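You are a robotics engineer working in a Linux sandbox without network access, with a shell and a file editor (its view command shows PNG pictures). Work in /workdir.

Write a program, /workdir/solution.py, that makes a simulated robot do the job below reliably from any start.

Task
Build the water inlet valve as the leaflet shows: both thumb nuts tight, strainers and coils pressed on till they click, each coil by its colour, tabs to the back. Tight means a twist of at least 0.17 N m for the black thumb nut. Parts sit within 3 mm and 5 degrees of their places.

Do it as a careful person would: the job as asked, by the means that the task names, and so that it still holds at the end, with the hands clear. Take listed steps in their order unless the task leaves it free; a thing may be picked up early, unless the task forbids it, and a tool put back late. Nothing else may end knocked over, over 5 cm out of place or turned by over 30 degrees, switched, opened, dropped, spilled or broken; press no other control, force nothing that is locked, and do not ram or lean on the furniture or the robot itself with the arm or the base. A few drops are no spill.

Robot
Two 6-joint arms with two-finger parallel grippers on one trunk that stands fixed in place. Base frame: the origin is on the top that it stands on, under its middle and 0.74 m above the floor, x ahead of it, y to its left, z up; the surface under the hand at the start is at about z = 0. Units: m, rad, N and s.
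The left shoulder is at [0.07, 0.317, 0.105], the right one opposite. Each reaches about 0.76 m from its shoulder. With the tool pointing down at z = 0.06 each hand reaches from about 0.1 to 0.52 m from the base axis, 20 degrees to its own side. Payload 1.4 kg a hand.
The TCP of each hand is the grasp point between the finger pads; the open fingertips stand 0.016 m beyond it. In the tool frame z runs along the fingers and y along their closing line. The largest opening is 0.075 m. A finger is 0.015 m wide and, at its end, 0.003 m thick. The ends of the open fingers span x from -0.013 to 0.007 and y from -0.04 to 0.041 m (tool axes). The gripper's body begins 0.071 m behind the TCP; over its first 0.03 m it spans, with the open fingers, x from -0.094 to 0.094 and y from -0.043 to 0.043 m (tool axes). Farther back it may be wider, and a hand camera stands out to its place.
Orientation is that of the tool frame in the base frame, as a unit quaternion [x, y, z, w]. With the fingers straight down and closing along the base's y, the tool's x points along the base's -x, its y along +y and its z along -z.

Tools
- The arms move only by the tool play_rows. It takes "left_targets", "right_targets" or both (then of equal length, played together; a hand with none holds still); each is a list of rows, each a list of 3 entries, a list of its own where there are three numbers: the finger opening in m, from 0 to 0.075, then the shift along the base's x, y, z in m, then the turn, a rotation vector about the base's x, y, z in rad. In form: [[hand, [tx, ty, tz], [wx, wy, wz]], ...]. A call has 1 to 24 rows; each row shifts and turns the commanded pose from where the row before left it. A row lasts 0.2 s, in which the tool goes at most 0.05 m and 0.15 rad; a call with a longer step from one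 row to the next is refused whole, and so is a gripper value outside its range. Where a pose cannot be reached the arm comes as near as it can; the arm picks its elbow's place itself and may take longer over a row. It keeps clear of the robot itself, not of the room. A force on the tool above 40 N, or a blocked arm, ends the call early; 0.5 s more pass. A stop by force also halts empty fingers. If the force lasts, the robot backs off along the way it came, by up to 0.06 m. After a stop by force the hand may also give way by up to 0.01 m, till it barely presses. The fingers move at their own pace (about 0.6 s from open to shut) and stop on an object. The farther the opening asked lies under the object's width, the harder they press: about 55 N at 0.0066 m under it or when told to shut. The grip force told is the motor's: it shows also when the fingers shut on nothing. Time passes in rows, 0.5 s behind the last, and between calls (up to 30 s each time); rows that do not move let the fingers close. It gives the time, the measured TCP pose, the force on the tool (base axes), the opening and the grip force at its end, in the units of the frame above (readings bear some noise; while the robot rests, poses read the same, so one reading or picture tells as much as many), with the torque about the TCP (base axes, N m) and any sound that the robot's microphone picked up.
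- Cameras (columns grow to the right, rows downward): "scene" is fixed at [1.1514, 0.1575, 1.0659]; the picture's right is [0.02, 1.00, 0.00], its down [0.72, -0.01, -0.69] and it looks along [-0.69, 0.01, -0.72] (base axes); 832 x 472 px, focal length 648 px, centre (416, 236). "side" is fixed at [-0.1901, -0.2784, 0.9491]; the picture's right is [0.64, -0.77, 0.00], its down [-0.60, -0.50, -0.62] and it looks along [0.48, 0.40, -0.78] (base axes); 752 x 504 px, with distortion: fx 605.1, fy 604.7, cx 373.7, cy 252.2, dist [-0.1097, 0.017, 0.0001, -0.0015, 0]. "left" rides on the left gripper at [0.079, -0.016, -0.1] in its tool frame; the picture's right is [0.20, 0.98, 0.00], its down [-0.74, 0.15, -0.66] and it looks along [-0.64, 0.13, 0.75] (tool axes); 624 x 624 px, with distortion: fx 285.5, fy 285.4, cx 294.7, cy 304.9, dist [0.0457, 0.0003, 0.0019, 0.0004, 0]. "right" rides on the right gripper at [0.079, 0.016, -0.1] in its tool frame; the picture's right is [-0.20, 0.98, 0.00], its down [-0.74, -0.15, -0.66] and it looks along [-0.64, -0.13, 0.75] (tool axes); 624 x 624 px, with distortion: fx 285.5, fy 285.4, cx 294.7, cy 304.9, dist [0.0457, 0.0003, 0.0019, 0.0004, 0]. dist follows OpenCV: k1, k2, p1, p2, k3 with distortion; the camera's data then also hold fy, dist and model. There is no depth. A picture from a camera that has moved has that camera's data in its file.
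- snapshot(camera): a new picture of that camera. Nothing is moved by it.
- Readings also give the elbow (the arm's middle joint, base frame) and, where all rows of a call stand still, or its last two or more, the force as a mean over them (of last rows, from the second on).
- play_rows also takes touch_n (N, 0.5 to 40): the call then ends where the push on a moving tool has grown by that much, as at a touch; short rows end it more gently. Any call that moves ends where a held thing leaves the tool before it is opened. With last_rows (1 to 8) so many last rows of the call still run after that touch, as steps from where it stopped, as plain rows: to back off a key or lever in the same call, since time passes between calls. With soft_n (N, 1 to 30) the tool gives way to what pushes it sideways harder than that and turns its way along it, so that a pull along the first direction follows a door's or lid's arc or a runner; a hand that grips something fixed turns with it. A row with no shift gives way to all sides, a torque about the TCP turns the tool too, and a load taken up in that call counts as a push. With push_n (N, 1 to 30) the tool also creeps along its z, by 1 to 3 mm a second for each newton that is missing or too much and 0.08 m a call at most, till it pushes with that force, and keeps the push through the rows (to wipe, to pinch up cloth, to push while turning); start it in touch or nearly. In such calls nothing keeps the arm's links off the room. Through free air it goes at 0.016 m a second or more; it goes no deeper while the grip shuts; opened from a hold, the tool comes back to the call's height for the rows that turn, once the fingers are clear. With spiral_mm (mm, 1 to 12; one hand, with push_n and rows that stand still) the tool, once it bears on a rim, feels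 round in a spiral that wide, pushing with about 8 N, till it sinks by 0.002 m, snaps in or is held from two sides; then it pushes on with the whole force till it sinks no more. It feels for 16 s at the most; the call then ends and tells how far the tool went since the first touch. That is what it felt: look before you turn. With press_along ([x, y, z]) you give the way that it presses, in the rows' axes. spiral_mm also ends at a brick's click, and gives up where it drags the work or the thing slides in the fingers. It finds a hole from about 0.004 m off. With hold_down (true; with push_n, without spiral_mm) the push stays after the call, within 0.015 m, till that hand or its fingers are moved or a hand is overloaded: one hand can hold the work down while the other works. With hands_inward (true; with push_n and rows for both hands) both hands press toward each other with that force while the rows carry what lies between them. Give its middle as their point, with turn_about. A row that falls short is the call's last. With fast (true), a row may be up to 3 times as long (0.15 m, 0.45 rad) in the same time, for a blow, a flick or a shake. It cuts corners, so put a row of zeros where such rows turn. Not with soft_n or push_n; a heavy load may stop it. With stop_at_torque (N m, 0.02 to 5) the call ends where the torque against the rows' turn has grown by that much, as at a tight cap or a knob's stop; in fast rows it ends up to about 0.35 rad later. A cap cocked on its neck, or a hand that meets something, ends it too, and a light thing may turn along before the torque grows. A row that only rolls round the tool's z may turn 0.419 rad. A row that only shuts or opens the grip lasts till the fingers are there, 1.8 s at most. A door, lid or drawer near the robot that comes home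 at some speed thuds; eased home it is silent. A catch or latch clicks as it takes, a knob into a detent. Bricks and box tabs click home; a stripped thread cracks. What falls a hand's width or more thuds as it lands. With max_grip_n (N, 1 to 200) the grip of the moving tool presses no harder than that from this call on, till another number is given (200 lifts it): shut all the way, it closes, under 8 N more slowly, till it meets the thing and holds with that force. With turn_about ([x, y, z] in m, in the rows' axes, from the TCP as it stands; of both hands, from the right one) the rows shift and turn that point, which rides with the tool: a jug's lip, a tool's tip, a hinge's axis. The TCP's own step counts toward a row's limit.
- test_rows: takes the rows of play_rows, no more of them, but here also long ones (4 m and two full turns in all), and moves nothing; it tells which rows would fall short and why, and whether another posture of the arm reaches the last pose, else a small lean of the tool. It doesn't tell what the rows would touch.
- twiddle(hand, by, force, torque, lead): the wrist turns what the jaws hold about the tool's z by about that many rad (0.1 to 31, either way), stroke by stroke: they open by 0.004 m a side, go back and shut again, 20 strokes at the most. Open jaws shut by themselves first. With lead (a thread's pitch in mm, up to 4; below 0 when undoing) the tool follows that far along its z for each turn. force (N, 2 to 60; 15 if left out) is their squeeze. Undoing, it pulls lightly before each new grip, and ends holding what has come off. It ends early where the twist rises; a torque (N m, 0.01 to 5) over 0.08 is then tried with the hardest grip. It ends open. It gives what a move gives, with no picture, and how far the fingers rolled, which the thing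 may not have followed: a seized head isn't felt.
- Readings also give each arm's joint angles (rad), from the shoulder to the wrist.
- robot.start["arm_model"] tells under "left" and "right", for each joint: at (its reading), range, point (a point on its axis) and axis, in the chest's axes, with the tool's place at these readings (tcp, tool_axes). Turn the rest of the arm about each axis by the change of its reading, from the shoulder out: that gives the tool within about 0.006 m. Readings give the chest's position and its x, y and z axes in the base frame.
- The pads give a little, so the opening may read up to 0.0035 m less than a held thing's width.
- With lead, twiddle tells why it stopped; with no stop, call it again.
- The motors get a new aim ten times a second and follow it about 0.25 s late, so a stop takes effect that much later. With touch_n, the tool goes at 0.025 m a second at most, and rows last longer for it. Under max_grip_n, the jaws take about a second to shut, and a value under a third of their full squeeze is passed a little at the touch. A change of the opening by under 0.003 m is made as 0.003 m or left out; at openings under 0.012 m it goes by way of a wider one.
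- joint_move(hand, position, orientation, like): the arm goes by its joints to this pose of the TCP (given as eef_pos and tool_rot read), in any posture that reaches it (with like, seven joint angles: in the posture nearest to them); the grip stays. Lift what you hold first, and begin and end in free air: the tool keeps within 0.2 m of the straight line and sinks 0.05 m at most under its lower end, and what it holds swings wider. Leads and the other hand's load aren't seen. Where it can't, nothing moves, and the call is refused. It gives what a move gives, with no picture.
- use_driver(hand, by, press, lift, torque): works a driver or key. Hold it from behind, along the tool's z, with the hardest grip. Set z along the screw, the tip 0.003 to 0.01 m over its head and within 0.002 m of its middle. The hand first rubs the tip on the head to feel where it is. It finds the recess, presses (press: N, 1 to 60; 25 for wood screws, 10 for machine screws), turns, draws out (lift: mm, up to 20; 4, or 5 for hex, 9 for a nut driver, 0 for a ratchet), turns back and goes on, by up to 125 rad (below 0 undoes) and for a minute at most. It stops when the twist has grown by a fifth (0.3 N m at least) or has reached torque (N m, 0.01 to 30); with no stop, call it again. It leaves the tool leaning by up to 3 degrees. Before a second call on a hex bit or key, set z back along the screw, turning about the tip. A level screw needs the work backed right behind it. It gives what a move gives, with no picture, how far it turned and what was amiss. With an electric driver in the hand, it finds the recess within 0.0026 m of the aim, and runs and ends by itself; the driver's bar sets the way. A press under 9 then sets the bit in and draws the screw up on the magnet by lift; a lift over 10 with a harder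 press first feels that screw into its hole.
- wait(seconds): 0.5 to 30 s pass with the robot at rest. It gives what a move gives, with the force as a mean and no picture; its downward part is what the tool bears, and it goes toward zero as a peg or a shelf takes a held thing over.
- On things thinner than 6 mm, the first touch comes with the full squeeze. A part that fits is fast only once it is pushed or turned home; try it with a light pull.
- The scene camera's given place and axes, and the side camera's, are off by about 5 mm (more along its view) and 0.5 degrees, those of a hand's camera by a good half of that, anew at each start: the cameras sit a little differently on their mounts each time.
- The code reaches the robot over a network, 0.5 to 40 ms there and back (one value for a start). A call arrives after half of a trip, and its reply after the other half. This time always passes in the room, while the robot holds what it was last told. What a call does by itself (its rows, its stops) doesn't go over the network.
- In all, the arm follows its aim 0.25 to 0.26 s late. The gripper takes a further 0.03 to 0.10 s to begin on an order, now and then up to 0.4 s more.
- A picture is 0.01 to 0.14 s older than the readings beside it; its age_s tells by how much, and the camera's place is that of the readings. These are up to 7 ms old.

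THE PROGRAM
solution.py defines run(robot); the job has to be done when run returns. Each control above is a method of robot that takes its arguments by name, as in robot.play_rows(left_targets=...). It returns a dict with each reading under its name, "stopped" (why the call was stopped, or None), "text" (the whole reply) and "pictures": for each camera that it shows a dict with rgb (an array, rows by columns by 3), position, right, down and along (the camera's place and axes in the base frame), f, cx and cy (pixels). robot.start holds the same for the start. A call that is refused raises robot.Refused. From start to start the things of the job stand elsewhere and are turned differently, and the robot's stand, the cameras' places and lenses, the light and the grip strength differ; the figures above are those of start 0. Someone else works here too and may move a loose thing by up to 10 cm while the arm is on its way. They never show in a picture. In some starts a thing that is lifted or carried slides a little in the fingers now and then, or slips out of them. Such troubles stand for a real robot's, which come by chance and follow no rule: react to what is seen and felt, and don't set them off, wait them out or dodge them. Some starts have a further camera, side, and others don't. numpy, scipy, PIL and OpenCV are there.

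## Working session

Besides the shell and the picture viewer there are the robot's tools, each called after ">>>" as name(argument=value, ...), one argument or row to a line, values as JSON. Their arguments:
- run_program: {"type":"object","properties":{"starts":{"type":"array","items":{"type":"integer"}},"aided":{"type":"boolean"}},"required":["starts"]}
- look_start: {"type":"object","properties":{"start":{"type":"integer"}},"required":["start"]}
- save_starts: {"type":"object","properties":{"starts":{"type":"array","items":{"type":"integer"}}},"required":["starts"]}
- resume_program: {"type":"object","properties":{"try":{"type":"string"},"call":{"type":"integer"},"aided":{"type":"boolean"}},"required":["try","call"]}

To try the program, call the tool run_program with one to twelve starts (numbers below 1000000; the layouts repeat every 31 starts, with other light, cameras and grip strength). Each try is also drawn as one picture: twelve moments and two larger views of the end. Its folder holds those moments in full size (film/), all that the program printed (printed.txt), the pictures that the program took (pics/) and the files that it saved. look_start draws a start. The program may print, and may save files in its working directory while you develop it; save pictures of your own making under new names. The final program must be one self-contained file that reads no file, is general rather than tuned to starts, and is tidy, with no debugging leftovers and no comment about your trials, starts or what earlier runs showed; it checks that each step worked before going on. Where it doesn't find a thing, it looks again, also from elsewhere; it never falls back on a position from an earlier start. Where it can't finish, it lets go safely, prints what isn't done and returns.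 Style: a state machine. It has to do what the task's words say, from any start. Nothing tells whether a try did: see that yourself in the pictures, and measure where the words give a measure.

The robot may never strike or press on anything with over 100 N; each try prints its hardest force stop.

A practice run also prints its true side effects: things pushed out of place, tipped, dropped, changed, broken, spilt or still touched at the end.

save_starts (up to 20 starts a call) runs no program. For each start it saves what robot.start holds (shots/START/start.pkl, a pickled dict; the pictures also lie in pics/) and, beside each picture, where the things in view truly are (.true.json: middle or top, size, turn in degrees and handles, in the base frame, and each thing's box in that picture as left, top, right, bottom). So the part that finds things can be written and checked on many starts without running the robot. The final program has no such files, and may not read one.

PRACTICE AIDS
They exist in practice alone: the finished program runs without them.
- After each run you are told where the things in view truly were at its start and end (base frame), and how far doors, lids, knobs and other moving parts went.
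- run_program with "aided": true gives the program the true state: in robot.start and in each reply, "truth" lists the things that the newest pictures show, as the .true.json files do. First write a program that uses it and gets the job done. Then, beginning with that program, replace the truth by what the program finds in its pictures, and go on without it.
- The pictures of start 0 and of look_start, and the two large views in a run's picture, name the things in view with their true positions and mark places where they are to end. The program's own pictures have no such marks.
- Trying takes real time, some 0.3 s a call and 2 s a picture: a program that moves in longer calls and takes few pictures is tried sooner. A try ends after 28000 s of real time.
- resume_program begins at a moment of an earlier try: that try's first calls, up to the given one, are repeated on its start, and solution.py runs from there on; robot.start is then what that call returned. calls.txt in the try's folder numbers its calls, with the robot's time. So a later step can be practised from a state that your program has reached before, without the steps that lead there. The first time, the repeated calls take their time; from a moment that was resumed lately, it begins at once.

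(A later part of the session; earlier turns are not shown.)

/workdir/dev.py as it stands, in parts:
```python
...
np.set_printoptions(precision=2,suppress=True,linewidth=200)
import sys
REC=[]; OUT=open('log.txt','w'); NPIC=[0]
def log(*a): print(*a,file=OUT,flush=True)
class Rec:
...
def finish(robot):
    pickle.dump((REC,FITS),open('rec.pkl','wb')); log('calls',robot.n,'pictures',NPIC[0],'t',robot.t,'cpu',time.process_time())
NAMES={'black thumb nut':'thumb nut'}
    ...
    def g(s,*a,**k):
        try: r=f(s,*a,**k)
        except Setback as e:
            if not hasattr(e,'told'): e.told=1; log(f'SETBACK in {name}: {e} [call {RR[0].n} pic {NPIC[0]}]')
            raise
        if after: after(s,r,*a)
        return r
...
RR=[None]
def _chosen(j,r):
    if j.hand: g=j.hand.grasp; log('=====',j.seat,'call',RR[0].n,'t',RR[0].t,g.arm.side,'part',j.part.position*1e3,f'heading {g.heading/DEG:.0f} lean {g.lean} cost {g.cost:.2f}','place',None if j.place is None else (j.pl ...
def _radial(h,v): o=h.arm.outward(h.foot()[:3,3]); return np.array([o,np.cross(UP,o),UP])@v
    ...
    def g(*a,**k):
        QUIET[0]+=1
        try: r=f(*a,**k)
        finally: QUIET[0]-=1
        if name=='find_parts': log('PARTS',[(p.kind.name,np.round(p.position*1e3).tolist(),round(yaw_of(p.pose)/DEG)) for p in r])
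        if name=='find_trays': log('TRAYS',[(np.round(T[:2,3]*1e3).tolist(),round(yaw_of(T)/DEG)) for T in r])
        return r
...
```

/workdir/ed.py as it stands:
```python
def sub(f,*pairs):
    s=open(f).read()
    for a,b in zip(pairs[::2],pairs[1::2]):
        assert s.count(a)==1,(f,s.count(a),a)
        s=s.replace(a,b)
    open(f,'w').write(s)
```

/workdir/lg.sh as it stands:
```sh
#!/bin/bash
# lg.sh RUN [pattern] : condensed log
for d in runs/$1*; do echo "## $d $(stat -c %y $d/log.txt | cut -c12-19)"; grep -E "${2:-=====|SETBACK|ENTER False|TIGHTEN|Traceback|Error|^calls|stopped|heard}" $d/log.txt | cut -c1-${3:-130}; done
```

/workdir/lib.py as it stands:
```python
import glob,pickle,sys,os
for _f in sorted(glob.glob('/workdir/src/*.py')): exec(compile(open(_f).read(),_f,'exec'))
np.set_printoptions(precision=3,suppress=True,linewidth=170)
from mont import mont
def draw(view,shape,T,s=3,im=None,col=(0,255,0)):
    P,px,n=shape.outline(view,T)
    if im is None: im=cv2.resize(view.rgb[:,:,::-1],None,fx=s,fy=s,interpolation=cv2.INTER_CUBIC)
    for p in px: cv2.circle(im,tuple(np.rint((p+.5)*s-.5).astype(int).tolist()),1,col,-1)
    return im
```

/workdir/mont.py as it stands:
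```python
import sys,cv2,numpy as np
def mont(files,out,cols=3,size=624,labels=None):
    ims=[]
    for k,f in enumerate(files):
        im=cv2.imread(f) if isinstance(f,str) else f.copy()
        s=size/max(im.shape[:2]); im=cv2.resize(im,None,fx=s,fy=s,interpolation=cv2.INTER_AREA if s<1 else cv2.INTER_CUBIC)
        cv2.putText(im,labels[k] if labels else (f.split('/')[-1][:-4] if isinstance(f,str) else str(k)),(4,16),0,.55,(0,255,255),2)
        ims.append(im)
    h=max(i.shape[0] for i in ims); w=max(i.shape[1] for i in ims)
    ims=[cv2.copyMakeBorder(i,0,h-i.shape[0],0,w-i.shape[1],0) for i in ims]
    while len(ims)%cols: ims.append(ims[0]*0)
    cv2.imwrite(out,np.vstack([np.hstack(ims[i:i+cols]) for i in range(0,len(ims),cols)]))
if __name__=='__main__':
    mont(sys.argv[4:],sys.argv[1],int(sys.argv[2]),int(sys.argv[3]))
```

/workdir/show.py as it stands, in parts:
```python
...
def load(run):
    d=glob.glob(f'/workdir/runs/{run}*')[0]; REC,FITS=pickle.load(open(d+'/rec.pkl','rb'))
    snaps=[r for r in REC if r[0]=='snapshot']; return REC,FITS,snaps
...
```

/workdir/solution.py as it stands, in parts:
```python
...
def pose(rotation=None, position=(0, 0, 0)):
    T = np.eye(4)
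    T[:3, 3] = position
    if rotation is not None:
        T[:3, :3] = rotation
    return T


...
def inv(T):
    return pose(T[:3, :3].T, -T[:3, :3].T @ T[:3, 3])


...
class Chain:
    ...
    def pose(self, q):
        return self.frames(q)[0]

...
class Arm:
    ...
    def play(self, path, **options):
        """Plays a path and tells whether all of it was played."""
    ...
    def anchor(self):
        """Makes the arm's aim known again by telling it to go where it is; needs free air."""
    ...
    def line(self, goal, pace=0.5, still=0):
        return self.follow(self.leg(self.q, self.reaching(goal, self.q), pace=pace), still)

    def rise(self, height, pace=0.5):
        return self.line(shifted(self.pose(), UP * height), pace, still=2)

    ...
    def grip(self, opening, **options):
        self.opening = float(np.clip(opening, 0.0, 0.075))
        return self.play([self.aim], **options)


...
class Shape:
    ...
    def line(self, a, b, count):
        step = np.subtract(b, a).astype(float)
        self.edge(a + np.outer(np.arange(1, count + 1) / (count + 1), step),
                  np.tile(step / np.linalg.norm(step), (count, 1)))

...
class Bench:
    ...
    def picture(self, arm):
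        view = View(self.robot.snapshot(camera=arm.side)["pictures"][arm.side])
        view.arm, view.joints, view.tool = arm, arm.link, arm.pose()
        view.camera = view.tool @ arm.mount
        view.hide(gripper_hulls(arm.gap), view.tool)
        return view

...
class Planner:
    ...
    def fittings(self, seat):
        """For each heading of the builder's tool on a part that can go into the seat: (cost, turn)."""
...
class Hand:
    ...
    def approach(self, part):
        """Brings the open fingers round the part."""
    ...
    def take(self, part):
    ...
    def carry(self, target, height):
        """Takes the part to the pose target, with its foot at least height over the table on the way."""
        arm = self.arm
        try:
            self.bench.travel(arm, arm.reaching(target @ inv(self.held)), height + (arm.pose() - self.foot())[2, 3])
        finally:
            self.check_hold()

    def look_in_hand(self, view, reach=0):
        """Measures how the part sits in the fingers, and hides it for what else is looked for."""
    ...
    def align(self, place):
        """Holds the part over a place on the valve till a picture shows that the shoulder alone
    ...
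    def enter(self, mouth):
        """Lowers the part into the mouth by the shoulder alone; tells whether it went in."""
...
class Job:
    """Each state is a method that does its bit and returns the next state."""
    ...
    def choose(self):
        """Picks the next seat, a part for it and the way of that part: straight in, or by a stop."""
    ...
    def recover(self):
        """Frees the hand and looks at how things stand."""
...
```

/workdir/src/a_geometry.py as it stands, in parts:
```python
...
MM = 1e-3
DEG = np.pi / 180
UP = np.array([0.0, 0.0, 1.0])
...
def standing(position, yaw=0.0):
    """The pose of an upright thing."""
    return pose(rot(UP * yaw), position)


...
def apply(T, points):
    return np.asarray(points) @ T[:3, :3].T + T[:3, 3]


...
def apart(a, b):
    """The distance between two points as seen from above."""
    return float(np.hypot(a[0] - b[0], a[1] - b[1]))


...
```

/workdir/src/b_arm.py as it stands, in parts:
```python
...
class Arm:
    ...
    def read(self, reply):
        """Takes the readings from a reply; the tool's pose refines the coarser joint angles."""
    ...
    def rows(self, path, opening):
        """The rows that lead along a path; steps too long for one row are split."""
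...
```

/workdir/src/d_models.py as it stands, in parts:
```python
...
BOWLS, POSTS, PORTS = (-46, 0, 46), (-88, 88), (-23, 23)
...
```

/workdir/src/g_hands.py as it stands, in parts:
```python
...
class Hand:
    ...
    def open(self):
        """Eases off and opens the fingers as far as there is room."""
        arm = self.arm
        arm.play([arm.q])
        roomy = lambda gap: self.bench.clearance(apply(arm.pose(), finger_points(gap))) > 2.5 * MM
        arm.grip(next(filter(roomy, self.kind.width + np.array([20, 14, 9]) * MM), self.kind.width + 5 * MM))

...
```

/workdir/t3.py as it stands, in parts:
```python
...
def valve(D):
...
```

```bash
cd /workdir && cat > t40.py <<'E'
import re,sys,glob,numpy as np
from show import load
np.set_printoptions(precision=1,suppress=True,linewidth=200)
for run in sys.argv[1:]:
    REC,F,S=load(run); L=open(glob.glob(f'runs/{run}*')[0]+'/log.txt').read().split('\n'); print('##',run)
    for i,l in enumerate(L):
        if l.startswith('====='): kind=l[6:32]
        if 'ALIGNED' in l:
            n=int(l.split('call')[1]); v=[float(x) for x in re.findall(r'-?[\d.]+',l.split('call')[0])]; k=REC[n+1][1]; s='left' if 'left_targets' in k else 'right'
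            z0=REC[n-1][2].get(s+'_eef_pos') or REC[n-2][2].get(s+'_eef_pos'); ok='True' in L[i+1]
            m=[j for j in (n+1,n+2) if REC[j][0]=='play_rows' and len(REC[j][1][s+'_targets']) in((6,) if j==n+1 else (3,))]
            d=[(REC[j][2][s+'_eef_pos'][2]-z0[2])*1e3+v[2] for j in m]
            print(kind[:20],n,np.array(v[:3]),np.array(v[3:5]),'OK ' if ok else 'no ',np.array(d),np.array(REC[m[-1]][2][s+'_wrist_force']))
E
python t40.py 021_start0 021_start23 021_start9 | cut -c1-110; python t40.py 021_start16 | head -12; grep "truth" runs/021_start9/log.txt | tail -3
```

```text
## 021_start0
diaphragm at -46 mm  182 [ 0.4 -0.5  3.2] [-0.4  0. ] no  [-1.6 -1.9] [-6.6  2.2  3. ]
diaphragm at -46 mm  187 [ 0.7 -0.2  3.5] [-0.4  0.1] no  [-2.1 -2.4] [-5.8  1.4  2.7]
diaphragm at -46 mm  196 [0.2 0.1 2.3] [-0.1 -0.2] no  [-0.9 -1.2] [-5.9  1.4  3.1]
diaphragm at -46 mm  206 [ 0.1 -0.1  2.5] [0.4 0.2] no  [-1.3 -1.6] [-5.4  1.8  3.2]
diaphragm at -46 mm  218 [0.4 0.1 1.3] [0.1 0. ] no  [-1.2 -1.5] [-6.2  1.7  3. ]
diaphragm at -46 mm  226 [ 0.5 -0.4  3. ] [-0.7  0.1] OK  [-3.7] [-1.8  1.5  1.7]
diaphragm at +0 mm c 261 [0.1 0.  2.7] [-0.1 -0.1] no  [-1.4 -1.7] [-3.6  1.1  4. ]
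diaphragm at +0 mm c 266 [0.6 0.1 3.1] [-0.1 -0.1] no  [-1.8 -2.2] [-5.1  1.6  3.7]
diaphragm at +0 mm c 274 [0.5 0.3 2.4] [ 0.2 -0.1] no  [-1.8 -2.1] [-5.8  2.8  4.2]
diaphragm at +0 mm c 279 [ 0.7 -0.1  4.2] [ 0.1 -0.2] no  [-1.7 -2. ] [-5.1  1.8  4.2]
diaphragm at +0 mm c 288 [ 0.4 -0.2  2.2] [-0.2  0.2] no  [-1.7 -2.1] [-4.7  1.   4.2]
diaphragm at +0 mm c 297 [0.6 0.1 3.1] [ 0.2 -0.2] no  [-1.7 -2. ] [-4.5  1.7  4.3]
diaphragm at +0 mm c 365 [0.2 0.5 2.9] [-0.1 -0.1] no  [1.9 1.6] [-5.   2.5  5.9]
diaphragm at +0 mm c 392 [0.7 0.4 3. ] [-0.1  0.1] no  [1.9 1.5] [-3.6  3.8  6.5]
diaphragm at +0 mm c 415 [ 0.2 -0.2  3.1] [-0.5  0.3] no  [1.9 1.7] [-4.3  2.   6.3]
diaphragm at +0 mm c 428 [ 0.3 -0.3  3.1] [-0.6 -0. ] no  [1.9 1.7] [-5.2  2.2  5.7]
diaphragm at +0 mm c 441 [ 0.5 -0.2  3.1] [-0.4  0. ] no  [2.  1.7] [-5.5  1.6  6.4]
diaphragm at +0 mm c 456 [ 0.6 -0.1  3.1] [-0.4  0.1] no  [2.1 1.9] [-4.4  1.8  6.2]
## 021_start23
diaphragm at -46 mm  156 [0.3 0.3 3.2] [0.1 0.3] OK  [-2.4 -7.1] [-2.6 -2.5  0.2]
diaphragm at +0 mm c 229 [ 0.2 -0.1  2.4] [-0.1  0.1] no  [-1.5 -1.6] [-3.4 -3.9  3.6]
diaphragm at +0 mm c 234 [ 0.3 -0.1  0.6] [-0.3  0.4] no  [-1.5 -1.6] [-1.9 -2.5  3.2]
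diaphragm at +0 mm c 243 [0.6 0.  2.3] [-0.1  0.1] no  [-1.2 -1.3] [-4.1 -4.7  3.5]
diaphragm at +0 mm c 257 [ 0.4 -0.1  2.1] [0.1 0.2] no  [-1.3 -1.4] [-5.6 -4.9  3.3]
diaphragm at +0 mm c 268 [0.4 0.2 2.6] [0.3 0. ] no  [-1.7 -1.9] [-3.2 -3.3  3.8]
diaphragm at +0 mm c 281 [ 0.4 -0.   2.5] [0.  0.2] OK  [-4.1] [-3.7 -2.6  0. ]
diaphragm at +46 mm  346 [-0.1 -0.1  1.3] [-0.7 -0.2] no  [-2.3 -2.3] [-3.  -2.6  2.6]
diaphragm at +46 mm  355 [ 0.2 -0.2  1.6] [-0.6 -0.2] no  [-2.3 -2.3] [-1.3 -1.3  3.9]
diaphragm at +46 mm  364 [ 0.5 -0.2  2.3] [-0.1  0. ] no  [-1.4 -1.9] [-5.8 -4.2  2.5]
diaphragm at +46 mm  385 [ 0.8 -0.   2.5] [ 0.2 -0.1] OK  [-2.4 -2.6] [-1.6 -1.3  2.7]
guide tube at -46 mm 458 [ 0.3 -0.3  2.1] [-0.3 -0.4] OK  [-3.9] [-1.3 -1.2  1.2]
guide tube at +0 mm  522 [0.3 0.5 1.8] [0.4 0.2] OK  [-2.6 -6.4] [-1.1 -2.4  0.8]
guide tube at +46 mm 591 [ 0.3 -0.4  3.1] [ 0.2 -0.1] OK  [-2.6 -5.4] [-0.6  0.2  2.4]
clamp plate at +0 mm 641 [0.3 0.2 2.4] [0.4 0.3] OK  [-6.9] [-0.6 -2.1 -0.4]
clamp plate at +0 mm 649 [-0.1  0.1  3.2] [ 0.3 -0.4] OK  [-6.8] [-1.2 -0.4 -1.1]
thumb nut at -88 mm  695 [ 0.3 -0.5  2.2] [-0.2 -0. ] OK  [-3.7] [-1.3 -2.7  3.5]
thumb nut at +88 mm  850 [-0.  -0.2  2.8] [-0.5 -0.3] no  [-1.1 -1.2] [-7.  -4.6  0.6]
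thumb nut at +88 mm  858 [ 0.1 -0.1  2.2] [-0.4 -0.3] OK  [-1.6 -4.4] [-1.7 -0.1  1.3]
strainer at -23 mm c 1048 [0.4 0.2 2.2] [ 0.4 -0.1] OK  [-4.8] [-2.2 -1.5 -0.5]
strainer at +23 mm c 1120 [0.1 0.1 3.6] [ 0.5 -0.1] OK  [-3.] [-1.7 -1.3  1.9]
red coil at -46 mm c 1171 [0.1 0.1 3.2] [ 0.1 -0.5] OK  [-3.6] [-0.5 -1.5  0.5]
white coil at +0 mm  1238 [-0.1  0.2  3. ] [-0.3 -0.4] OK  [-4.9] [-2.  -2.5  0.6]
blue coil at +46 mm  1276 [-0.5 -0.2  2.5] [0.5 0.2] OK  [-4.3] [-1.8 -1.6  0.3]
## 021_start9
diaphragm at -46 mm  172 [ 0.3 -0.   2.2] [0.  0.2] no  [-2.3 -2.6] [-2.6 -4.4  3.2]
diaphragm at -46 mm  177 [0.9 0.2 2.7] [0.1 0.2] no  [-2.6 -2.9] [-3.2 -4.8  3.2]
diaphragm at -46 mm  182 [ 0.1 -0.   2.7] [0.  0.2] OK  [-4.7] [-1.3 -2.   1.2]
diaphragm at +0 mm c 265 [-0.1  0.2  2.6] [0.1 0.4] OK  [-3.2 -3.6] [-2.  -3.3  3.7]
## 021_start16
diaphragm at -46 mm  193 [ 0.1 -0.1  3. ] [0.3 0.1] no  [-1.1 -1.2] [-5.4  2.7  5.7]
diaphragm at -46 mm  201 [0.3 0.1 2.8] [0.1 0. ] no  [-1.4 -1.5] [-4.3  2.6  4.5]
diaphragm at -46 mm  213 [0.2 0.3 2.7] [ 0.4 -0.1] no  [-1.2 -1.3] [-5.1  2.3  5.3]
diaphragm at -46 mm  221 [0.3 0.1 2.2] [ 0.3 -0.1] no  [-1.  -1.2] [-3.6  1.8  6.1]
diaphragm at -46 mm  233 [ 0.6 -0.   2.3] [ 0.2 -0.2] no  [-1.3 -1.3] [-5.2  2.4  5.2]
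diaphragm at -46 mm  246 [ 0.4 -0.1  1.8] [-0.1  0.2] OK  [-4.5] [-1.4  1.4  1.6]
diaphragm at +0 mm c 279 [0.5 0.3 2.6] [-0.5 -0.1] no  [-1.2 -1.2] [-3.3  2.2  7.2]
diaphragm at +0 mm c 288 [ 0.4 -0.4  2.4] [-0.2  0.4] no  [-1.8 -1.9] [-4.1  1.2  7.2]
diaphragm at +0 mm c 298 [ 0.5 -0.   2.2] [-0.2  0. ] no  [-1.6 -1.7] [-3.8  2.3  7.4]
diaphragm at +0 mm c 306 [0.6 0.4 2.4] [-0.1 -0.1] no  [-1.5 -1.5] [-4.3  1.9  6.4]
diaphragm at +0 mm c 316 [ 0.8 -0.2  2.8] [-0.3  0.2] no  [-1.6 -1.7] [-3.3  1.4  7.5]
   truth diaphragm [-45.57  15.42  40.  ] yaw -329 tilt 0
```

```bash
cd /workdir && python - <<'E'
from ed import sub
sub('dev.py',"'cpu',time.process_time())","'cpu',time.process_time(),'wall',time.time()-T0,'MB',resource.getrusage(0).ru_maxrss//1024)","import sys\n","import sys,os,resource; T0=time.time()\n",
"'t',RR[0].t,g.arm.side","'t',RR[0].t,'wall',round(time.time()-T0),g.arm.side")
E
cat > x5.py <<'E'
def experiment(R):
    j=Job(R); s=j.wake
    while s!=j.pick: s=s()
    b=j.bench; h=j.hand; a=h.arm
    for k in range(4):
        try: h.approach(j.part); break
        except Setback: j.recover(); j.choose(); h=j.hand; a=h.arm
    _grip=a.grip; a.grip=lambda o,**k:_grip(o,max_grip_n=8)
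    h.take(j.part); a.grip=_grip; b.parts.remove(j.part)
    turn=j.fittings[h.grasp.heading][1]; seat=j.seat
    h.carry(b.valve@seat.pose(turn,.052),.1)
    for F in (8,16,200):
        a.grip(0.,max_grip_n=F); a.play([a.aim]*3); h.grip_gap=a.gap
        a.rise(.02); h.look_in_hand(b.picture(a),4); log('FORCE',F,a.gap,h.held[:3,3]*1e3,'pic',NPIC[0]); a.line(b.valve@seat.pose(turn,.05)@inv(h.held),still=2)
        for t in range(5):
            m=h.align(seat.pose(turn,.043))
            if h.enter(m): a.anchor(); a.rise(.011,.2)
E
cat src/*.py dev.py x5.py > solution.py
```

```text
(no output)
```

>>> run_program(
  starts=[16,0,23,3],
  aided=true,
)

```text
start 16: the program ran to its end; ended at 406 s after 323 calls; force stops 0; side effects: valve diaphragm is still touched; picture: runs/022_start16/film.png
truly, at the start (base frame, m): valve body middle [0.252, 0.184, 0.033], turned 150.0 degrees; diaphragm middle [0.245, 0.463, 0.011], turned 133.0 degrees; guide tube middle [0.326, 0.53, 0.027], turned -90.0 degrees; diaphragm middle [0.182, 0.509, 0.007], turned -35.0 degrees; guide tube middle [0.326, 0.46, 0.027], turned -90.0 degrees; diaphragm middle [0.256, 0.39, 0.011], turned -90.0 degrees; guide tube middle [0.326, 0.39, 0.027], turned -90.0 degrees; clamp plate middle [0.354, -0.1, 0.018], turned -90.0 degrees; black thumb nut middle [0.421, -0.04, 0.011], turned -90.0 degrees; strainer middle [0.396, 0.475, 0.013], turned -90.0 degrees; black thumb nut middle [0.421, -0.12, 0.011], turned -90.0 degrees; strainer middle [0.396, 0.405, 0.013], turned -90.0 degrees; red coil middle [0.234, -0.079, 0.019], turned -3.0 degrees; white coil middle [0.269, -0.185, 0.019], turned 17.0 degrees; blue coil middle [0.26, -0.028, 0.019], turned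 -90.0 degrees; coil tray middle [0.334, -0.1, 0.008], turned -90.0 degrees
truly, at the end (base frame, m): valve body middle [0.252, 0.184, 0.033], turned 150.0 degrees; diaphragm middle [0.245, 0.463, 0.011], turned 133.0 degrees; guide tube middle [0.326, 0.53, 0.027], turned -90.0 degrees; diaphragm middle [0.182, 0.509, 0.007], turned -35.0 degrees; guide tube middle [0.326, 0.46, 0.027], turned -90.0 degrees; diaphragm middle [0.284, 0.151, 0.054], turned 124.0 degrees; guide tube middle [0.326, 0.39, 0.027], turned -90.0 degrees; clamp plate middle [0.354, -0.1, 0.018], turned -90.0 degrees; black thumb nut middle [0.421, -0.04, 0.011], turned -90.0 degrees; strainer middle [0.396, 0.475, 0.013], turned -90.0 degrees; black thumb nut middle [0.421, -0.12, 0.011], turned -90.0 degrees; strainer middle [0.396, 0.405, 0.013], turned -90.0 degrees; red coil middle [0.234, -0.079, 0.019], turned -3.0 degrees; white coil middle [0.269, -0.185, 0.019], turned 17.0 degrees; blue coil middle [0.26, -0.028, 0.019], turned -90.0 degrees; coil tray middle [0.334, -0.1, 0.008], turned -90.0 degrees

start 0: the program ran to its end; ended at 423 s after 337 calls; force stops 0; side effects: valve diaphragm is still touched; picture: runs/022_start0/film.png
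truly, at the start (base frame, m): valve body middle [0.334, 0.183, 0.033], turned -162.0 degrees; diaphragm middle [0.167, 0.442, 0.007], turned 27.0 degrees; guide tube middle [0.326, 0.53, 0.027], turned -90.0 degrees; diaphragm middle [0.164, 0.538, 0.007], turned -103.0 degrees; guide tube middle [0.326, 0.46, 0.027], turned -90.0 degrees; diaphragm middle [0.256, 0.39, 0.011], turned -90.0 degrees; guide tube middle [0.326, 0.39, 0.027], turned -90.0 degrees; clamp plate middle [0.349, -0.1, 0.018], turned -89.0 degrees; black thumb nut middle [0.414, -0.039, 0.011], turned -89.0 degrees; strainer middle [0.396, 0.475, 0.013], turned -90.0 degrees; black thumb nut middle [0.416, -0.119, 0.011], turned -89.0 degrees; strainer middle [0.396, 0.405, 0.013], turned -90.0 degrees; red coil middle [0.254, -0.103, 0.019], turned -89.0 degrees; white coil middle [0.262, -0.185, 0.019], turned -142.0 degrees; blue coil middle [0.253, -0.031, 0.019], turned -89.0 degrees; seal tray middle [0.334, 0.46, 0.007], turned -90.0 degrees
truly, at the end (base frame, m): valve body middle [0.334, 0.183, 0.033], turned -162.0 degrees; diaphragm middle [0.38, 0.184, 0.053], turned -44.0 degrees; guide tube middle [0.326, 0.53, 0.027], turned -90.0 degrees; diaphragm middle [0.164, 0.538, 0.007], turned -103.0 degrees; guide tube middle [0.326, 0.46, 0.027], turned -90.0 degrees; diaphragm middle [0.256, 0.39, 0.011], turned -90.0 degrees; guide tube middle [0.326, 0.39, 0.027], turned -90.0 degrees; clamp plate middle [0.349, -0.1, 0.018], turned -89.0 degrees; black thumb nut middle [0.414, -0.039, 0.011], turned -89.0 degrees; strainer middle [0.396, 0.475, 0.013], turned -90.0 degrees; black thumb nut middle [0.416, -0.119, 0.011], turned -89.0 degrees; strainer middle [0.396,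 0.405, 0.013], turned -90.0 degrees; red coil middle [0.254, -0.103, 0.019], turned -89.0 degrees; white coil middle [0.262, -0.185, 0.019], turned -142.0 degrees; blue coil middle [0.253, -0.031, 0.019], turned -89.0 degrees; valve leaflet middle [0.58, 0.18, 0.133], turned -90.0 degrees

start 23: the program ran to its end; ended at 432 s after 328 calls; force stops 0; side effects: valve diaphragm is still touched; picture: runs/022_start23/film.png
truly, at the start (base frame, m): valve body middle [0.29, -0.073, 0.033], turned -26.0 degrees; diaphragm middle [0.124, 0.221, 0.007], turned -11.0 degrees; guide tube middle [0.326, 0.28, 0.027], turned -90.0 degrees; diaphragm middle [0.256, 0.21, 0.011], turned -90.0 degrees; guide tube middle [0.326, 0.21, 0.027], turned -90.0 degrees; diaphragm middle [0.256, 0.14, 0.011], turned -90.0 degrees; guide tube middle [0.326, 0.14, 0.027], turned -90.0 degrees; clamp plate middle [0.354, -0.35, 0.018], turned -90.0 degrees; black thumb nut middle [0.421, -0.29, 0.011], turned -90.0 degrees; strainer middle [0.396, 0.225, 0.013], turned -90.0 degrees; black thumb nut middle [0.421, -0.37, 0.011], turned -90.0 degrees; strainer middle [0.396, 0.155, 0.013], turned -90.0 degrees; red coil middle [0.239, -0.368, 0.019], turned -48.0 degrees; white coil middle [0.269, -0.458, 0.019], turned -15.0 degrees; blue coil middle [0.26, -0.278, 0.019], turned -90.0 degrees; coil tray middle [0.334, -0.35, 0.008], turned -90.0 degrees
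truly, at the end (base frame, m): valve body middle [0.29, -0.073, 0.033], turned -26.0 degrees; diaphragm middle [0.124, 0.221, 0.007], turned -11.0 degrees; guide tube middle [0.326, 0.28, 0.027], turned -90.0 degrees; diaphragm middle [0.256, 0.21, 0.011], turned -90.0 degrees; guide tube middle [0.326, 0.21, 0.027], turned -90.0 degrees; diaphragm middle [0.254, -0.041, 0.053], turned 154.0 degrees; guide tube middle [0.326, 0.14, 0.027], turned -90.0 degrees; clamp plate middle [0.354, -0.35, 0.018], turned -90.0 degrees; black thumb nut middle [0.421, -0.29, 0.011], turned -90.0 degrees; strainer middle [0.396, 0.225, 0.013], turned -90.0 degrees; black thumb nut middle [0.421, -0.37, 0.011], turned -90.0 degrees; strainer middle [0.396, 0.155, 0.013], turned -90.0 degrees; red coil middle [0.239, -0.368, 0.019], turned -48.0 degrees; white coil middle [0.269, -0.458, 0.019], turned -15.0 degrees; blue coil middle [0.26, -0.278, 0.019], turned -90.0 degrees; seal tray middle [0.334, 0.21, 0.007], turned -90.0 degrees

start 3: the program ran to its end; ended at 487 s after 397 calls; force stops 0; side effects: valve diaphragm is still touched; picture: runs/022_start3/film.png
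truly, at the start (base frame, m): valve body middle [0.323, 0.203, 0.033], turned -145.0 degrees; diaphragm middle [0.249, 0.568, 0.011], turned -16.0 degrees; guide tube middle [0.326, 0.53, 0.027], turned -90.0 degrees; diaphragm middle [0.105, 0.505, 0.007], turned 49.0 degrees; guide tube middle [0.326, 0.46, 0.027], turned -90.0 degrees; diaphragm middle [0.256, 0.39, 0.011], turned -90.0 degrees; guide tube middle [0.326, 0.39, 0.027], turned -90.0 degrees; clamp plate middle [0.354, -0.1, 0.018], turned -90.0 degrees; black thumb nut middle [0.421, -0.04, 0.011], turned -90.0 degrees; strainer middle [0.396, 0.475, 0.013], turned -90.0 degrees; black thumb nut middle [0.421, -0.12, 0.011], turned -90.0 degrees; strainer middle [0.396, 0.405, 0.013], turned -90.0 degrees; red coil middle [0.218, -0.11, 0.02], turned 106.0 degrees; white coil middle [0.269, -0.178, 0.019], turned 135.0 degrees; blue coil middle [0.259, -0.028, 0.019], turned -90.0 degrees; seal tray middle [0.334, 0.46, 0.007], turned -90.0 degrees
truly, at the end (base frame, m): valve body middle [0.323, 0.203, 0.033], turned -145.0 degrees; diaphragm middle [0.249, 0.568, 0.011], turned -16.0 degrees; guide tube middle [0.326, 0.53, 0.027], turned -90.0 degrees; diaphragm middle [0.105, 0.505, 0.007], turned 49.0 degrees; guide tube middle [0.326, 0.46, 0.027], turned -90.0 degrees; diaphragm middle [0.367, 0.218, 0.049], turned -171.0 degrees; guide tube middle [0.326, 0.39, 0.027], turned -90.0 degrees; clamp plate middle [0.354, -0.1, 0.018], turned -90.0 degrees; black thumb nut middle [0.421, -0.04, 0.011], turned -90.0 degrees; strainer middle [0.396, 0.475, 0.013], turned -90.0 degrees; black thumb nut middle [0.421, -0.12, 0.011], turned -90.0 degrees; strainer middle [0.396, 0.405,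 0.013], turned -90.0 degrees; red coil middle [0.218, -0.11, 0.02], turned 106.0 degrees; white coil middle [0.269, -0.178, 0.019], turned 135.0 degrees; blue coil middle [0.259, -0.028, 0.019], turned -90.0 degrees; valve leaflet middle [0.595, 0.177, 0.133], turned -91.0 degrees
```

```bash
cd /workdir; ./lg.sh 022 "FORCE|SETBACK|Traceback|Error|^calls|TAKEN"; python t40.py 022_start0 022_start16 022_start23 022_start3 | cut -c21-110
```

```text
## runs/022_start0 01:31:14
 TAKEN gap 0.0115 held [-0.1   0.62 20.63] tilt 1.8
FORCE 8 0.0115 [ 0.15  0.66 20.33] pic 35
FORCE 16 0.0109 [ 0.52  0.49 19.87] pic 47
FORCE 200 0.0101 [ 0.31  0.69 20.24] pic 58
calls 337 pictures 70 t 422.7 cpu 26.315433009 wall 503.414071559906 MB 518
## runs/022_start16 01:30:55
 TAKEN gap 0.0115 held [ 0.95  0.11 21.04] tilt 1.2
FORCE 8 0.0115 [ 1.21  0.12 20.77] pic 32
FORCE 16 0.0106 [ 0.22 -0.06 21.91] pic 46
FORCE 200 0.01 [-0.68  0.17 23.39] pic 58
calls 323 pictures 71 t 405.9 cpu 24.304607493 wall 483.7680652141571 MB 483
## runs/022_start23 01:31:16
 TAKEN gap 0.0113 held [ 1.16  0.07 20.84] tilt 0.6
FORCE 8 0.0113 [ 1.34  0.06 20.57] pic 34
FORCE 16 0.0106 [ 1.04  0.01 20.71] pic 47
FORCE 200 0.0102 [ 0.71  0.05 21.11] pic 59
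calls 328 pictures 69 t 431.6 cpu 25.876043083 wall 505.2905960083008 MB 498
## runs/022_start3 01:32:39
 TAKEN gap 0.0115 held [ 1.7   0.36 20.49] tilt 1.7
FORCE 8 0.0115 [ 1.97  0.32 20.15] pic 36
FORCE 16 0.0105 [ 1.48  0.24 20.94] pic 50
FORCE 200 0.0102 [ 0.64  0.41 22.09] pic 63
calls 397 pictures 79 t 486.6 cpu 27.042658484 wall 590.5421485900879 MB 518

 159 [ 0.5 -0.1  2.1] [-0.5  0.1] OK  [-4.3] [-2.4  1.7  1.4]
 169 [ 0.4 -0.6  2.9] [-0.6  0.2] OK  [-4.8] [-3.5  1.2  0.8]
 180 [-0.1  0.   2.6] [-0.4  0.3] OK  [-3.] [-1.3  0.7  1.2]
 190 [ 0.2 -0.5  3. ] [-0.7  0.1] OK  [-3.9] [-3.   0.3  1.4]
 199 [-0.1 -0.2  1.5] [-0.5  0.2] OK  [-2.9 -7.1] [-2.8  1.3  0.8]
 217 [ 0.4 -0.4  2.5] [-0.2  0.2] OK  [-5.8] [-2.5  1.1  1.4]
 228 [0.7 0.2 3.2] [-0.2 -0.1] OK  [-3.8] [-3.1  1.8  1.3]
 238 [ 0.1 -0.1  3.5] [-0.2  0.2] OK  [-4.2] [-2.6  1.5  1.7]
 248 [ 0.5 -0.1  2.2] [-0.3 -0.1] OK  [-4.1] [-3.2  0.5  1.6]
 256 [ 0.2 -0.   2.7] [-0.2  0.1] OK  [-3.2] [-2.4  1.1  1.1]
 269 [ 0.6 -0.1  2.4] [-0.1 -0.2] OK  [-5.3] [-3.1  1.7 -0.1]
 294 [0.7 0.  2.5] [-0.  -0.1] OK  [-2.2 -6.9] [-3.1  1.   1.5]
 303 [-0.  -0.1  2.9] [0.  0.1] OK  [-3.8] [-1.8  1.1  1.1]
 315 [ 0.1 -0.   3.2] [-0.1 -0.2] OK  [-3.3] [-3.3  1.   0.9]
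 334 [ 0.4 -0.3  2.2] [-0.   0.2] OK  [-3.5] [-2.1  0.1  1.1]

 154 [ 0.9 -0.1  2.1] [-0.2 -0.2] OK  [-5.6] [-2.8  1.1  1. ]
 163 [ 0.3 -0.2  2.6] [-0.3 -0.2] OK  [-5.] [-2.7  1.8 -0.3]
 177 [0.7 0.1 3.1] [0. 0.] OK  [-4.] [-0.5 -0.2  1.6]
 191 [ 0.5 -0.2  2.6] [-0.1  0.1] OK  [-4.4] [-2.   1.   1.1]
 203 [ 0.5 -0.3  2.7] [-0.3 -0.1] OK  [-3.8] [-0.6  0.1  1. ]
 216 [0.4 0.3 2.4] [ 0.3 -0.1] OK  [-4.1] [-1.3  0.4  1.1]
 231 [ 0.1 -0.3  2.6] [0.2 0.1] OK  [-4.9] [-1.7  2.2  0.9]
 240 [-0.1 -0.1  1.9] [ 0.1 -0.2] OK  [-3.2] [-2.7  1.9  1.6]
 250 [ 0.6 -0.1  2. ] [ 0.1 -0.2] OK  [-4.9] [-2.   1.9  1.4]
 257 [-0.1  0.1  2.4] [ 0.3 -0. ] OK  [-4.2] [-2.2 -0.1  1.2]
 271 [ 0.7 -0.1  2.8] [-0.3 -0.4] OK  [-4.5] [-1.2  1.6  1. ]
 283 [ 0.6 -0.   3.1] [0.2 0. ] OK  [-3.5] [-1.7  0.6  1.4]
 298 [ 0.1 -0.5  2.1] [0.  0.2] OK  [-4.3] [-2.1  0.9  1.3]
 307 [ 0.3 -0.3  2.1] [-0.   0.1] OK  [-5.2] [-2.   0.1  1.8]
 320 [ 0.3 -0.3  2.9] [-0.1 -0. ] OK  [-5.1] [-2.3  0.8  0.9]

 161 [ 0.5 -0.1  2. ] [ 0.1 -0.2] OK  [-4.7] [-1.7 -1.9  0.2]
 173 [-0.1 -0.1  2.9] [-0.  -0.3] OK  [-3.1] [-1.5 -0.7  1.1]
 187 [ 0.3 -0.1  2.3] [-0.  -0.2] OK  [-3.2] [-2.  -2.7  1.1]
 195 [ 0.2 -0.1  2.7] [ 0.1 -0.3] OK  [-3.4] [-1.5 -1.5  0.7]
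 207 [ 0.3 -0.1  2.2] [-0.1 -0. ] OK  [-3.2] [-1.7 -1.6  1.6]
 220 [0.8 0.3 2.2] [-0.2 -0.1] OK  [-3.6] [-0.5 -2.5  1.2]
 229 [ 0.4 -0.4  1.7] [-0.2 -0.3] OK  [-3.8] [-1.9 -1.3  1.7]
 240 [ 0.5 -0.3  2. ] [-0.2 -0.1] OK  [-4.2] [-0.9 -1.4  1.3]
 253 [0.2 0.  3.2] [ 0.1 -0.2] OK  [-1.9 -5.3] [-1.9 -2.6  1.2]
 264 [0.1 0.1 2. ] [-0.2  0.1] OK  [-3.8] [-2.6 -1.7  0.6]
 283 [ 0.5 -0.2  2.9] [ 0.1 -0. ] OK  [-4.] [-1.1 -2.4  1.6]
 297 [0.2 0.1 2.3] [ 0.1 -0. ] OK  [-3.7] [-2.  -2.2  0.4]
 306 [0.4 0.1 2. ] [-0.1  0.1] OK  [-5.] [-1.7 -3.5 -0.2]
 317 [0.3 0.1 3.3] [ 0.2 -0.1] OK  [-4.1] [-3.7 -2.4  0.9]
 325 [-0.2  0.1  1.5] [-0.1  0. ] OK  [-3.7] [-2.9 -3.4  0. ]

 164 [0.7 0.  2. ] [-0.4  0.1] OK  [-7.] [-3.3  1.9 -0.4]
 189 [0.3 0.  2.6] [-0.5  0. ] OK  [-5.3] [-3.5  1.4  0.5]
 197 [ 0.1 -0.2  2.8] [-0.4  0.4] OK  [-6.3] [-2.8  1.4  0.7]
 217 [ 0.2 -0.2  2.3] [-0.5  0.2] OK  [-6.1] [-3.2  0.6 -0.4]
 235 [0.4 0.2 3.1] [-0.3  0.3] OK  [-6.9] [-3.7  1.8 -0.6]
 255 [ 0.6 -0.1  2.2] [-0.4  0. ] OK  [-4.9] [-1.   0.   1.6]
 271 [-0.  -0.   3.3] [-0.3  0.3] OK  [-5.7] [-2.8  0.3  0.2]
 279 [ 0.1 -0.   2.2] [-0.3  0.2] OK  [-4.7] [-2.1  0.6  0.7]
 297 [ 0.8 -0.   3.2] [-0.3  0.1] OK  [-5.5] [-3.2  1.3  0.5]
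 308 [0.4 0.1 1.5] [-0.2  0.5] OK  [-6.2] [-2.8  1.3  0.4]
 333 [ 0.3 -0.3  2.8] [-0.4  0.1] OK  [-4.7] [-3.6 -0.1  0.4]
 347 [0.5 0.2 2.1] [-0.2  0.1] OK  [-5.4] [-4.2  0.6  0.2]
 362 [0.6 0.2 1.7] [-0.2  0.2] OK  [-5.9] [-3.9  1.1  0.5]
 374 [ 0.4 -0.3  2.8] [-0.4  0.1] OK  [-5.8] [-4.2  0.9 -0.3]
 393 [ 0.7 -0.5  2.4] [-0.4  0.1] OK  [-3.3 -8.8] [-4.1  0.7  0.4]
```

```bash
cd /workdir && cat > t41.py <<'E'
exec(open('/workdir/lib.py').read())
import re
from show import load
np.set_printoptions(precision=1,suppress=True,linewidth=200)
for run in sys.argv[1:]:
    REC,F,S=load(run); L=open(glob.glob(f'runs/{run}*')[0]+'/log.txt').read().split('\n'); print('##',run); rows=[]
    for i,l in enumerate(L):
        if l.startswith('=====') or 'FORCE' in l or 'TAKEN' in l:
            if rows: print('    n',len(rows),'est',np.mean(rows,0)[:3],'true',np.mean(rows,0)[3:6],'tilt,ok',np.mean(rows,0)[6:]); rows=[]
            print(l[:60])
            if 'tube' in l: break
        if 'ALIGNED' in l:
            n=int(l.split('call')[1]); v=[float(x) for x in re.findall(r'-?[\d.]+',l.split('call')[0])]; r=REC[n]
            if r[0]!='snapshot': continue
            T=r[2]['truth']; W=next(a for a in T if a['name']=='valve body'); W=standing(W['centre'][:2]+[0],W['yaw']*DEG)
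            d=max((a for a in T if a['name']=='diaphragm'),key=lambda a:a['centre'][2]); p=np.array(d['centre'])-[0,0,.00675]
            m=min((apply(W,[x*MM,.015,.043]) for x in BOWLS),key=lambda m:apart(m,p)); base=np.array([.06,.3*(1 if r[1]['camera']=='left' else -1),0]); o=(m-base)*[1,1,0]; o/=np.linalg.norm(o)
            rows.append([*v[:3],*(np.array([o,np.cross(UP,o),UP])@(p-m)*1e3),d['tilt'],'True' in L[i+1]])
    if rows: print('    n',len(rows),'est',np.mean(rows,0)[:3],'true',np.mean(rows,0)[3:6],'tilt,ok',np.mean(rows,0)[6:])
E
python t41.py 021_start0 022_start0 021_start16 022_start16 021_start23 022_start23; grep -h "TAKEN" -B3 runs/021_start16/log.txt | head -5 | cut -c1-150;  grep -h "TAKEN" -B3 runs/022_start16/log.txt | head -5 | cut -c1-150
```

```text
## 021_start0
===== diaphragm at -46 mm call 132 t 206.5 left part [163.68
===== diaphragm at -46 mm call 154 t 234.5 left part [ 99.92
 TAKEN gap 0.0101 held [-0.18  0.77 22.03] tilt 1.7
    n 6 est [ 0.4 -0.2  2.6] true [-0.8  1.2  3.6] tilt,ok [1.5 0.2]
===== diaphragm at +0 mm call 235 t 320.7 left part [251.27 
 TAKEN gap 0.0101 held [ 2.19  0.72 21.8 ] tilt 1.1
    n 6 est [0.5 0.  2.9] true [-1.5  0.5  4.1] tilt,ok [0.7 0. ]
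===== diaphragm at +0 mm call 315 t 407.6 left part [157.26 
 TAKEN gap 0.0101 held [ 0.2   0.7  22.67] tilt 1.7
    n 6 est [0.4 0.  3.1] true [-1.1  0.5  4.3] tilt,ok [1.7 0. ]
## 022_start0
===== diaphragm at -46 mm call 132 t 206.1 wall 193 left par
 TAKEN gap 0.0115 held [-0.1   0.62 20.63] tilt 1.8
FORCE 8 0.0115 [ 0.15  0.66 20.33] pic 35
    n 5 est [ 0.2 -0.3  2.4] true [-1.   0.3  1.9] tilt,ok [2. 1.]
FORCE 16 0.0109 [ 0.52  0.49 19.87] pic 47
    n 5 est [ 0.3 -0.1  2.8] true [-0.4 -0.1  1.7] tilt,ok [2. 1.]
FORCE 200 0.0101 [ 0.31  0.69 20.24] pic 58
    n 5 est [ 0.3 -0.1  2.6] true [-1.  -0.1  1.9] tilt,ok [2. 1.]
## 021_start16
===== diaphragm at -46 mm call 124 t 201.1 left part [267.87
===== diaphragm at -46 mm call 165 t 240.9 left part [247.63
 TAKEN gap 0.0102 held [-0.33  0.4  23.22] tilt 1.1
    n 6 est [0.3 0.1 2.5] true [0.3 2.2 3.8] tilt,ok [1.  0.2]
===== diaphragm at +0 mm call 255 t 336.6 left part [194.02 
 TAKEN gap 0.0102 held [-0.59  0.34 23.05] tilt 1.6
    n 6 est [0.6 0.1 2.6] true [0.1 2.5 4.3] tilt,ok [1. 0.]
===== diaphragm at +0 mm call 362 t 458.9 left part [255.02 
 TAKEN gap 0.0102 held [-1.01  0.39 23.06] tilt 1.2
    n 6 est [ 0.7 -0.1  2.9] true [-0.1  1.6  4.3] tilt,ok [1. 0.]
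## 022_start16
===== diaphragm at -46 mm call 124 t 199.5 wall 181 left par
 TAKEN gap 0.0115 held [ 0.95  0.11 21.04] tilt 1.2
FORCE 8 0.0115 [ 1.21  0.12 20.77] pic 32
    n 5 est [ 0.6 -0.1  2.6] true [0.3 0.7 1.7] tilt,ok [5.6 1. ]
FORCE 16 0.0106 [ 0.22 -0.06 21.91] pic 46
    n 5 est [ 0.2 -0.   2.3] true [0.2 1.6 2.9] tilt,ok [12.  1.]
FORCE 200 0.01 [-0.68  0.17 23.39] pic 58
    n 5 est [ 0.4 -0.2  2.6] true [0.1 2.5 4.7] tilt,ok [12.  1.]
## 021_start23
===== diaphragm at -46 mm call 131 t 215.3 right part [271.8
 TAKEN gap 0.0102 held [ 0.5  -0.15 22.16] tilt 0.6
    n 1 est [0.3 0.3 3.2] true [-0.7 -0.2  2.3] tilt,ok [1. 1.]
===== diaphragm at +0 mm call 174 t 268.6 left part [139.69 
 TAKEN gap 0.0102 held [-0.58  0.45 20.94] tilt 1.0
===== diaphragm at +0 mm call 203 t 312.6 right part [170.05
 TAKEN gap 0.0101 held [-0.21 -0.22 23.24] tilt 0.7
    n 6 est [ 0.4 -0.   2.1] true [-1.7  0.1  3.4] tilt,ok [1.  0.2]
===== diaphragm at +46 mm call 294 t 407.5 left part [271.9 
 TAKEN gap 0.0101 held [ 0.08  0.39 22.1 ] tilt 1.6
===== diaphragm at +46 mm call 320 t 447.6 right part [169.6
 TAKEN gap 0.0102 held [-1.58 -0.29 23.1 ] tilt 0.9
    n 4 est [ 0.3 -0.1  1.9] true [-2.1 -0.3  3.8] tilt,ok [1.  0.2]
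===== guide tube at -46 mm call 399 t 534.8 left part [342.2
## 022_start23
===== diaphragm at -46 mm call 131 t 214.6 wall 201 right pa
 TAKEN gap 0.0113 held [ 1.16  0.07 20.84] tilt 0.6
FORCE 8 0.0113 [ 1.34  0.06 20.57] pic 34
    n 5 est [ 0.2 -0.1  2.4] true [0.1 0.1 0.7] tilt,ok [2.4 1. ]
FORCE 16 0.0106 [ 1.04  0.01 20.71] pic 47
    n 5 est [ 0.4 -0.1  2.2] true [-0.1 -0.3  0.7] tilt,ok [3. 1.]
FORCE 200 0.0102 [ 0.71  0.05 21.11] pic 59
    n 5 est [0.3 0.  2.4] true [-0.7 -0.2  1.3] tilt,ok [3. 1.]
   fit#39 diaphragm q=0.83 n=86 at [250.27 416.69   4.61] tilt 1.2 moved [0.43 0.22 0.03] [ 0.54 -0.04 -0.01]
   settle True calls=4 from [ 1.09  0.12 -2.78] [ 0.11 -0.45 -0.11] to [-0.03 -0.17 -0.41] [-0.24  0.34 -0.11]
   fit#40 other q=0.79 n=41 at [249.93 417.07  25.88] tilt 1.1 moved [ 0.82  0.84 -1.21] [ 0.08 -0.32 -0.01]
 TAKEN gap 0.0102 held [-0.33  0.4  23.22] tilt 1.1
--
   fit#30 diaphragm q=0.82 n=83 at [270.43 393.7    4.14] tilt 0.9 moved [ 0.69  0.42 -0.42] [ 0.13 -0.19 -0.  ]
   settle True calls=3 from [ 2.69  0.29 -2.7 ] [ 0.16 -0.32 -0.09] to [-0.25 -0.42 -0.16] [ 0.22  0.03 -0.09]
   fit#31 other q=0.84 n=48 at [268.55 393.06  27.91] tilt 1.2 moved [-0.06  0.04  0.73] [-0.37  0.33  0.01]
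 TAKEN gap 0.0115 held [ 0.95  0.11 21.04] tilt 1.2
```

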